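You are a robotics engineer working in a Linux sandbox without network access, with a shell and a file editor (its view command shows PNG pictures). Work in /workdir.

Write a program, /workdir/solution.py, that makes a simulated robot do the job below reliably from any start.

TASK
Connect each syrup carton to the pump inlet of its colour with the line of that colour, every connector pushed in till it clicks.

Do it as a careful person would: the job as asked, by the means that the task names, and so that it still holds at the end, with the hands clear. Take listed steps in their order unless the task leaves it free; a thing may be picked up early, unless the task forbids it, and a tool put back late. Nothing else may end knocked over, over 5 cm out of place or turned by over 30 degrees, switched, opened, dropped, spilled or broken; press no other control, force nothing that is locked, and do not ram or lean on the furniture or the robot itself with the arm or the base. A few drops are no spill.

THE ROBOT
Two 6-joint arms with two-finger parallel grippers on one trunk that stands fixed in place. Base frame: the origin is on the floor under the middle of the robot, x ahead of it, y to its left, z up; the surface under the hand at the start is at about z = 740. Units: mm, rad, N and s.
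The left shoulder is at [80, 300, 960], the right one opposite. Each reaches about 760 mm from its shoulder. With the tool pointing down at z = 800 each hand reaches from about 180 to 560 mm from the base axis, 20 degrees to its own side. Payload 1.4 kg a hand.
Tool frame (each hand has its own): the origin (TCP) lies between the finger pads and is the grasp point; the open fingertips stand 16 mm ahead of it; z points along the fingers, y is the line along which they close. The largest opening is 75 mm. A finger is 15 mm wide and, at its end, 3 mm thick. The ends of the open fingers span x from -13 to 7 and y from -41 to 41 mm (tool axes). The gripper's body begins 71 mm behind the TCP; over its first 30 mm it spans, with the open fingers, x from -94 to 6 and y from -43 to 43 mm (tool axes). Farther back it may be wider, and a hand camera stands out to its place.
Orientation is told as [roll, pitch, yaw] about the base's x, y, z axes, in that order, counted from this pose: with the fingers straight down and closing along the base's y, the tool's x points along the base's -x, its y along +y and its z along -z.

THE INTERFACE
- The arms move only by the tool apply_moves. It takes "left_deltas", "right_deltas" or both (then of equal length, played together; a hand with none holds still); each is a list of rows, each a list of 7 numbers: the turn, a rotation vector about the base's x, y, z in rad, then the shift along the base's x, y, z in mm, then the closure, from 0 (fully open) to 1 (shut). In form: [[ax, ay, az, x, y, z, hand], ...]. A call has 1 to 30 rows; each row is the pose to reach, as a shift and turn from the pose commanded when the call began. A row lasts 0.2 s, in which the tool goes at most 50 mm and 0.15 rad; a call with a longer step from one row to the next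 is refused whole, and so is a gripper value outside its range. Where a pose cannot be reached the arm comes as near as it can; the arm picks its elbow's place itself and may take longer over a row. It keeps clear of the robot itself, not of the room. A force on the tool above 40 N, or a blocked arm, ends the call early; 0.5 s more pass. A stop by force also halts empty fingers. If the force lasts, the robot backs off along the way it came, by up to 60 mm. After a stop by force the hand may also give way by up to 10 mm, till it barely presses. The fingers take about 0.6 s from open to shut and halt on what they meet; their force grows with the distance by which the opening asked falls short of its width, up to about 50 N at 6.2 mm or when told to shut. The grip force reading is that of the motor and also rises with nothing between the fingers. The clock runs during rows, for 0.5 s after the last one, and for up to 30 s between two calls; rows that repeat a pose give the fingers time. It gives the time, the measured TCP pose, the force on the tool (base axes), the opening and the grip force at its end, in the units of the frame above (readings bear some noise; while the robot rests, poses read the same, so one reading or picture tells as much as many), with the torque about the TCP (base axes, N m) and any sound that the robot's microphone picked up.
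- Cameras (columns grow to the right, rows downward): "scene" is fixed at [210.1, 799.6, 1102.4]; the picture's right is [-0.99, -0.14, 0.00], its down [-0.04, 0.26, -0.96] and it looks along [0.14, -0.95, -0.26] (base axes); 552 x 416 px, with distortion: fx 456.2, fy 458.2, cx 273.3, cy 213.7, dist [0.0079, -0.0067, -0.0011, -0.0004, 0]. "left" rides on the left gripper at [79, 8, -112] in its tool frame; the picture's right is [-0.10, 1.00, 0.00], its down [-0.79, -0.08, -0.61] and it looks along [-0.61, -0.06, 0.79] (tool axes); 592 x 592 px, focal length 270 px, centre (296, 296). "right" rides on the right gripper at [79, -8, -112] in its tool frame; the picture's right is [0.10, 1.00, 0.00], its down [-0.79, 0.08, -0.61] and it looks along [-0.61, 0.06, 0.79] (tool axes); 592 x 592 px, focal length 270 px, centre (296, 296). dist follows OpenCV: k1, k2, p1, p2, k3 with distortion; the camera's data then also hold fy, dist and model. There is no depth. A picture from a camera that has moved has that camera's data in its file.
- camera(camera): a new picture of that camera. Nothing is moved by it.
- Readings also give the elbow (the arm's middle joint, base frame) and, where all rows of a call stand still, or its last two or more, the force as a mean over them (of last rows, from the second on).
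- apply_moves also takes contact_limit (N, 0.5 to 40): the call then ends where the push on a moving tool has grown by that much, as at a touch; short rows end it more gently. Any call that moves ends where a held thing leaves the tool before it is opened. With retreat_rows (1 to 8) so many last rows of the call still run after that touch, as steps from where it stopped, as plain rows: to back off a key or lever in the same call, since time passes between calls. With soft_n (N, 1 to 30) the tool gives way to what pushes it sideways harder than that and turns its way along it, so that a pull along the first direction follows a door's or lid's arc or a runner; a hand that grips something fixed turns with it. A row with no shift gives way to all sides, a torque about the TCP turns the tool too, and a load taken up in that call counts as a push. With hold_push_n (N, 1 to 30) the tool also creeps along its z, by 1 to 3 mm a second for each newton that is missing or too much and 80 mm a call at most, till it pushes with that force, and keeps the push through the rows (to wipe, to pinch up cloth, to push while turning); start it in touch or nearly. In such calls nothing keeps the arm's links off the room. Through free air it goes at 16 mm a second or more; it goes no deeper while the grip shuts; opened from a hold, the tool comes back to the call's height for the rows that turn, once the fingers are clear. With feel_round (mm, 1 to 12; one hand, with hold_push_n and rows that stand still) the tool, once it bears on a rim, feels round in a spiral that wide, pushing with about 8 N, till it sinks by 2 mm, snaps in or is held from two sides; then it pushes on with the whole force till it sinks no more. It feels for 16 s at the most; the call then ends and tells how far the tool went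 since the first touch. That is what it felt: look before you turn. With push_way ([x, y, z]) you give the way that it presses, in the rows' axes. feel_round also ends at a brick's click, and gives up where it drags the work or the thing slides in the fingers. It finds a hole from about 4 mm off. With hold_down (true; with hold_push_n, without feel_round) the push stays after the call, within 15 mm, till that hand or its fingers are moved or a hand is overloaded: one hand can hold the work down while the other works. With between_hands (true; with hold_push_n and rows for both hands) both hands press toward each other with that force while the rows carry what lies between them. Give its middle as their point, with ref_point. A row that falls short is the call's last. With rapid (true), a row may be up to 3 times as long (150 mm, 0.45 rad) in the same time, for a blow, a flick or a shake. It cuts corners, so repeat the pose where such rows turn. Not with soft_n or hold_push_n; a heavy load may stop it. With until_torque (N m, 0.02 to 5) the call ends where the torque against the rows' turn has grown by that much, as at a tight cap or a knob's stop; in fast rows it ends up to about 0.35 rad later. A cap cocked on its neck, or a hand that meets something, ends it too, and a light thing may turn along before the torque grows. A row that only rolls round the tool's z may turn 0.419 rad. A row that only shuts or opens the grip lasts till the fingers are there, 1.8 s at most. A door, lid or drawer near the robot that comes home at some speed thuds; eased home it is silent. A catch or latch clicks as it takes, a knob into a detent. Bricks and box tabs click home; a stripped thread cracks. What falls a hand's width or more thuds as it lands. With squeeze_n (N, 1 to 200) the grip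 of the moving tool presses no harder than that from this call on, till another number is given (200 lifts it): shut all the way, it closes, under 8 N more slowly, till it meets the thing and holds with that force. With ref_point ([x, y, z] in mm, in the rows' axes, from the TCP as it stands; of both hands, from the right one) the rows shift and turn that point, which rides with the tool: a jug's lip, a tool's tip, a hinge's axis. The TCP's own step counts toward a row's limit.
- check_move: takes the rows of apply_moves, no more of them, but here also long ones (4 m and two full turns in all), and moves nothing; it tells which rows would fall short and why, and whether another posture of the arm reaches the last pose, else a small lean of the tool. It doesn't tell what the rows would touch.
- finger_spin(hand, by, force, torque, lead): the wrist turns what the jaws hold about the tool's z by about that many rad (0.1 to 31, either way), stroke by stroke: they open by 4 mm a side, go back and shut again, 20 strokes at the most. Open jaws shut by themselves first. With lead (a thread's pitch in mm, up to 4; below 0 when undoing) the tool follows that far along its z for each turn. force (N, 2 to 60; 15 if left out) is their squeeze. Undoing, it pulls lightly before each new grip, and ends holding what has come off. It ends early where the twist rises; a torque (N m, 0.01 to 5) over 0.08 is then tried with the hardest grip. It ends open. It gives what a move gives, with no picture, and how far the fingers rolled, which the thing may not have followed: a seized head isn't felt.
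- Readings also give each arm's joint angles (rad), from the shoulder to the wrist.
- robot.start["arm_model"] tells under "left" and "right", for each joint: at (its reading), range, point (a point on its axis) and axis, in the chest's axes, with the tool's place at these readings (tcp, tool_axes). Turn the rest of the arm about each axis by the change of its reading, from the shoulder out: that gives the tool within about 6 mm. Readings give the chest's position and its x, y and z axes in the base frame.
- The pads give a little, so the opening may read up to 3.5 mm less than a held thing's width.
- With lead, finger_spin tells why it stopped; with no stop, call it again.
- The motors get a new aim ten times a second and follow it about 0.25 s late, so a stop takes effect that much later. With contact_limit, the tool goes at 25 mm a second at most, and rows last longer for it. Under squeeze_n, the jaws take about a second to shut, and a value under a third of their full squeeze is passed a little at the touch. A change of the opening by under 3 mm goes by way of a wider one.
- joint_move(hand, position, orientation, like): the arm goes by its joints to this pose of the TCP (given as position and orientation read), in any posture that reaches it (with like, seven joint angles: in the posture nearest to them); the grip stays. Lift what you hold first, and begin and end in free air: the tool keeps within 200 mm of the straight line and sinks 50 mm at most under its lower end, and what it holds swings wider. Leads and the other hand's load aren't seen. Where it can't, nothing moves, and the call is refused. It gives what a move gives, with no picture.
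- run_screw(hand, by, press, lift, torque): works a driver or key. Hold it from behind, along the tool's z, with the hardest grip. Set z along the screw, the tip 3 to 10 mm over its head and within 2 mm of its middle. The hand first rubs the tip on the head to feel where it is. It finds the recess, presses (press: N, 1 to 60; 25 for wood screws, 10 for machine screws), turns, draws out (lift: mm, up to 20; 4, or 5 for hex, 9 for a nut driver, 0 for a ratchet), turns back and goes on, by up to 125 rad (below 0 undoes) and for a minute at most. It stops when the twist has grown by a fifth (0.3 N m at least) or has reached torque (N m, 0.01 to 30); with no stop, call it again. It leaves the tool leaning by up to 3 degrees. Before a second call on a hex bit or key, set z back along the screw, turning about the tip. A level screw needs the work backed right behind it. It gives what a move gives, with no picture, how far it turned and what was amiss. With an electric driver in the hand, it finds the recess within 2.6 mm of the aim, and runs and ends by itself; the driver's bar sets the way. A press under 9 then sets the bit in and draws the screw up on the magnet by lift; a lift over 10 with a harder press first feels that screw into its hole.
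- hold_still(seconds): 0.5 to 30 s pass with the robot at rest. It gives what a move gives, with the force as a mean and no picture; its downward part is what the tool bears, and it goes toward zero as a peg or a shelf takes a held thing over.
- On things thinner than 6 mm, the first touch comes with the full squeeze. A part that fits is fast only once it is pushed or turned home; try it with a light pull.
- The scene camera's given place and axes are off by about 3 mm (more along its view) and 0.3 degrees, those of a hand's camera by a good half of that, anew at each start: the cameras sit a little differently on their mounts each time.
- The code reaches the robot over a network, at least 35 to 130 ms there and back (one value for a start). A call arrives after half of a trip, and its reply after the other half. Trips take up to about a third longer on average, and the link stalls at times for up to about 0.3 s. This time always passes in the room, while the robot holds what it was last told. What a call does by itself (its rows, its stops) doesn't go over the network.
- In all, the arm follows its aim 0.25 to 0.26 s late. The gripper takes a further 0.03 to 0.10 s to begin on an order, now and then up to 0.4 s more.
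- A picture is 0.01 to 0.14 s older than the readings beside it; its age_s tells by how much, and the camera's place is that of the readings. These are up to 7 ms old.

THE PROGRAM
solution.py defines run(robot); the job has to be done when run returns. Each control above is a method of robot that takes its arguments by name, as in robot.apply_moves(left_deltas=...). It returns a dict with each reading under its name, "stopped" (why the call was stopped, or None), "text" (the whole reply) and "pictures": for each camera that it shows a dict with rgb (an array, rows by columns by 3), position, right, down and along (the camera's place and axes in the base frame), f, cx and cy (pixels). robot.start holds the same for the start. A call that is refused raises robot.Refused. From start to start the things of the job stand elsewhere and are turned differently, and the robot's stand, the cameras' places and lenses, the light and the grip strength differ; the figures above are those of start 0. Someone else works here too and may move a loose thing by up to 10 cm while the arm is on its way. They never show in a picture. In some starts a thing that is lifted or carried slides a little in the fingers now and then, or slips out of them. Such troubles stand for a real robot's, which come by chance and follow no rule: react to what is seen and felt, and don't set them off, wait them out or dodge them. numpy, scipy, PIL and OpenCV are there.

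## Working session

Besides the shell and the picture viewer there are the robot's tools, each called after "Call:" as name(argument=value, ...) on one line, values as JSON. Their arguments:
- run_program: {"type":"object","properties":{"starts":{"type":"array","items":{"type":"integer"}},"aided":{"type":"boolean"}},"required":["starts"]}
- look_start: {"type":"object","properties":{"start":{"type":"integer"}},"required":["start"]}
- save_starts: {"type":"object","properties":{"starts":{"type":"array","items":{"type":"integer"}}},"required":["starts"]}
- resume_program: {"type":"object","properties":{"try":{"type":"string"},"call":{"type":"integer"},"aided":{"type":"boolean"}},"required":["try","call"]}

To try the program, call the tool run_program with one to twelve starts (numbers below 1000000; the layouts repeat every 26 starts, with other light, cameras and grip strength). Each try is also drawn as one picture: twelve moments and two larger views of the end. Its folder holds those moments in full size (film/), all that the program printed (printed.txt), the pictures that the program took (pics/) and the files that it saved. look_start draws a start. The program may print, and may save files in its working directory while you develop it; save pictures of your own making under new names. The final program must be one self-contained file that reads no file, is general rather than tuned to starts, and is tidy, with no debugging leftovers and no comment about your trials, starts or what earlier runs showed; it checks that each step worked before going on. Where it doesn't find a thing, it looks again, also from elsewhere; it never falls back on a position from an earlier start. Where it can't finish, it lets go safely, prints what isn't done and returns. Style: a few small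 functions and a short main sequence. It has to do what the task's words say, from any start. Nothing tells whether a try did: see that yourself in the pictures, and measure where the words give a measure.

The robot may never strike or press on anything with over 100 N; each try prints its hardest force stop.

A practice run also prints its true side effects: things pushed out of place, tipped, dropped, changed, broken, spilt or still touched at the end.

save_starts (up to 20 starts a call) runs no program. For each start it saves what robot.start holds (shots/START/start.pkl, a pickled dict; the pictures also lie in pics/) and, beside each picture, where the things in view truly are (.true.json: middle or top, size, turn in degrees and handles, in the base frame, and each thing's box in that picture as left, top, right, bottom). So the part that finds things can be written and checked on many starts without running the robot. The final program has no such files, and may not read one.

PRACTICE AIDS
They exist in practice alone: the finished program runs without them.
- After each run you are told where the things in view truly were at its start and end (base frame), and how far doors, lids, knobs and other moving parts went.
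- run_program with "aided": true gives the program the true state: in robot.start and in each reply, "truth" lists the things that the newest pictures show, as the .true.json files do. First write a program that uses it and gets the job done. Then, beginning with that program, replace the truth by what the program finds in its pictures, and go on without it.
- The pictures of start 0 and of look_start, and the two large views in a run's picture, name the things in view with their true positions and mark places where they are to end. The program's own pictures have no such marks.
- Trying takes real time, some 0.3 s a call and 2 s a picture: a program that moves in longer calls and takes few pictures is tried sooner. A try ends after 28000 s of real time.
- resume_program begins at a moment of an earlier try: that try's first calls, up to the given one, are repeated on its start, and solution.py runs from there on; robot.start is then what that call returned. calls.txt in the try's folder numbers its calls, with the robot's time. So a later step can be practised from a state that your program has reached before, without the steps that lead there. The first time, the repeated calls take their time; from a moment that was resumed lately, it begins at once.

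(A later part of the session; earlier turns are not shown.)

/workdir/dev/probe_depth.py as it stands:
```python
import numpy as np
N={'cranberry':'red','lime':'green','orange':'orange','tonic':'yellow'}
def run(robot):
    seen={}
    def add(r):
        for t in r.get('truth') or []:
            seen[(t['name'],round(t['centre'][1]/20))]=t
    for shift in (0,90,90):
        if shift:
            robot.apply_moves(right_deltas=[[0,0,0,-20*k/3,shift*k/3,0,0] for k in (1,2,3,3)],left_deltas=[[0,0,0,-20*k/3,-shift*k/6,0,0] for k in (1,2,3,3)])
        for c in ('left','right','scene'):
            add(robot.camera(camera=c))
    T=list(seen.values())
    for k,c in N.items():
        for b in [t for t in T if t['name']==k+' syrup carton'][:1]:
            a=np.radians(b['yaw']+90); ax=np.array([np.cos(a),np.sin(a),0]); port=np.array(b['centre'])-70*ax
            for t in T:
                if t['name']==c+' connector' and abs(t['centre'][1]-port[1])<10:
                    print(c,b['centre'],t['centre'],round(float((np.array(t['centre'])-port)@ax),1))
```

Call:
run_program(starts=[258,259])

```text
start 258: the program ran to its end; ended at 480 s after 315 calls; force stops 0; side effects: none; picture: runs/043_start258/film.png
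truly, at the start (base frame, mm): red syrup line middle [264.0, 164.0, 744.0]; red connector middle [373.0, 197.0, 748.0], turned 85.0 degrees; red connector middle [365.0, 113.0, 748.0], turned 85.0 degrees; green syrup line middle [255.0, -145.0, 744.0]; green connector middle [367.0, -127.0, 748.0], turned 78.0 degrees; green connector middle [350.0, -209.0, 748.0], turned 78.0 degrees; orange syrup line middle [315.0, 10.0, 744.0]; orange connector middle [422.0, -29.0, 748.0], turned 92.0 degrees; orange connector middle [419.0, 55.0, 748.0], turned 92.0 degrees; yellow syrup line middle [268.0, -346.0, 744.0]; yellow connector middle [370.0, -395.0, 748.0], turned 86.0 degrees; yellow connector middle [376.0, -311.0, 748.0], turned 86.0 degrees; napkin caddy middle [417.0, 382.0, 758.0], turned -90.0 degrees; orange syrup carton middle [552.0, -303.0, 820.0], turned -90.0 degrees; tonic syrup carton middle [539.0, -417.0, 820.0], turned -90.0 degrees; cranberry syrup carton middle [552.0, 175.0, 820.0], turned -90.0 degrees
truly, at the end (base frame, mm): red syrup line middle [382.0, 42.0, 780.0]; red connector middle [469.0, 175.0, 790.0], turned 92.0 degrees; red connector middle [468.0, -91.0, 790.0], turned 89.0 degrees; green syrup line middle [365.0, 14.0, 770.0]; green connector middle [469.0, 63.0, 790.0], turned 90.0 degrees; green connector middle [468.0, -36.0, 790.0], turned 90.0 degrees; orange syrup line middle [365.0, -254.0, 770.0]; orange connector middle [469.0, -303.0, 790.0], turned 90.0 degrees; orange connector middle [468.0, -204.0, 789.0], turned 90.0 degrees; yellow syrup line middle [381.0, -280.0, 779.0]; yellow connector middle [469.0, -414.0, 790.0], turned 87.0 degrees; yellow connector middle [468.0, -148.0, 790.0], turned 91.0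 degrees; napkin caddy middle [417.0, 382.0, 758.0], turned -90.0 degrees; tonic syrup carton middle [552.0, -415.0, 820.0], turned -90.0 degrees; orange syrup carton middle [553.0, -303.0, 820.0], turned -90.0 degrees; valve piston middle [377.0, -622.0, 768.0], turned 90.0 degrees
All eight connectors clicked in.

start 259: the program ran to its end; ended at 534 s after 347 calls; force stops 0; side effects: none; picture: runs/043_start259/film.png
truly, at the start (base frame, mm): red syrup line middle [304.0, 210.0, 745.0]; red connector middle [419.0, 201.0, 748.0], turned 64.0 degrees; red connector middle [378.0, 125.0, 749.0], turned 64.0 degrees; green syrup line middle [301.0, -155.0, 746.0]; green connector middle [389.0, -74.0, 748.0], turned 114.0 degrees; green connector middle [409.0, -157.0, 748.0], turned 113.0 degrees; orange syrup line middle [365.0, 86.0, 744.0]; orange connector middle [443.0, 3.0, 748.0], turned 64.0 degrees; orange connector middle [479.0, 79.0, 748.0], turned 65.0 degrees; yellow syrup line middle [355.0, -260.0, 746.0]; yellow connector middle [440.0, -341.0, 748.0], turned 63.0 degrees; yellow connector middle [456.0, -276.0, 749.0], turned 58.0 degrees; napkin caddy middle [467.0, 432.0, 758.0], turned -90.0 degrees; cranberry syrup carton middle [602.0, 225.0, 820.0], turned -90.0 degrees; orange syrup carton middle [602.0, -253.0, 820.0], turned -90.0 degrees; lime syrup carton middle [602.0, 113.0, 820.0], turned -90.0 degrees
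truly, at the end (base frame, mm): red syrup line middle [431.0, 90.0, 779.0]; red connector middle [519.0, 224.0, 790.0], turned 93.0 degrees; red connector middle [518.0, -41.0, 790.0], turned 89.0 degrees; green syrup line middle [416.0, 62.0, 767.0]; green connector middle [519.0, 114.0, 790.0], turned 90.0 degrees; green connector middle [518.0, 14.0, 790.0], turned 90.0 degrees; orange syrup line middle [414.0, -202.0, 771.0]; orange connector middle [518.0, -252.0, 790.0], turned 89.0 degrees; orange connector middle [518.0, -154.0, 790.0], turned 90.0 degrees; yellow syrup line middle [432.0, -235.0, 780.0]; yellow connector middle [516.0, -373.0, 790.0], turned 86.0 degrees; yellow connector middle [518.0, -99.0, 790.0], turned 92.0 degrees; valve sleeve middle [322.0, -572.0, 760.0], turned 90.0 degrees; napkin caddy middle [467.0, 432.0, 758.0], turned -90.0 degrees; valve piston middle [427.0, -572.0, 768.0], turned 90.0 degrees; valve sleeve middle [322.0, -627.0, 760.0], turned 90.0 degrees
All eight connectors clicked in.
```

```bash
cd /workdir && cmp solution.py dev/solution_038.py && cp dev/probe_depth.py solution.py
```

```text
(no output)
```

Call:
resume_program(try="043_start259", call=347, aided=true)

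```text
start 259: the program ran to its end; ended at 537 s after 11 calls; force stops 0; side effects: none; picture: runs/044_start259/film.png
truly, at the start (base frame, mm): red syrup line middle [304.0, 210.0, 745.0]; red connector middle [419.0, 201.0, 748.0], turned 64.0 degrees; red connector middle [378.0, 125.0, 749.0], turned 64.0 degrees; green syrup line middle [301.0, -155.0, 746.0]; green connector middle [389.0, -74.0, 748.0], turned 114.0 degrees; green connector middle [409.0, -157.0, 748.0], turned 113.0 degrees; orange syrup line middle [365.0, 86.0, 744.0]; orange connector middle [443.0, 3.0, 748.0], turned 64.0 degrees; orange connector middle [479.0, 79.0, 748.0], turned 65.0 degrees; yellow syrup line middle [355.0, -260.0, 746.0]; yellow connector middle [440.0, -341.0, 748.0], turned 63.0 degrees; yellow connector middle [456.0, -276.0, 749.0], turned 58.0 degrees; napkin caddy middle [467.0, 432.0, 758.0], turned -90.0 degrees; cranberry syrup carton middle [602.0, 225.0, 820.0], turned -90.0 degrees; orange syrup carton middle [602.0, -253.0, 820.0], turned -90.0 degrees; lime syrup carton middle [602.0, 113.0, 820.0], turned -90.0 degrees
truly, at the end (base frame, mm): red syrup line middle [431.0, 90.0, 779.0]; red connector middle [519.0, 224.0, 790.0], turned 93.0 degrees; red connector middle [518.0, -41.0, 790.0], turned 89.0 degrees; green syrup line middle [416.0, 62.0, 767.0]; green connector middle [519.0, 114.0, 790.0], turned 90.0 degrees; green connector middle [518.0, 14.0, 790.0], turned 90.0 degrees; orange syrup line middle [414.0, -202.0, 771.0]; orange connector middle [518.0, -252.0, 790.0], turned 89.0 degrees; orange connector middle [518.0, -154.0, 790.0], turned 90.0 degrees; yellow syrup line middle [432.0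, -235.0, 780.0]; yellow connector middle [516.0, -373.0, 790.0], turned 86.0 degrees; yellow connector middle [518.0, -99.0, 790.0], turned 92.0 degrees; napkin caddy middle [467.0, 432.0, 758.0], turned -90.0 degrees; orange syrup carton middle [602.0, -253.0, 820.0], turned -90.0 degrees; cranberry syrup carton middle [603.0, 225.0, 820.0], turned -90.0 degrees; tonic syrup carton middle [600.0, -375.0, 820.0], turned -91.0 degrees
red [603.0, 225.0, 820.0] [519.0, 224.0, 790.0] -14.0
orange [602.0, -253.0, 820.0] [518.0, -252.0, 790.0] -14.0
yellow [600.0, -375.0, 820.0] [516.0, -373.0, 790.0] -14.0
```

```bash
cd /workdir && cp dev/solution_038.py solution.py && cmp solution.py runs/043_start259/solution.py && echo restored; wc -l solution.py
```

```text
restored
1391 solution.py
```

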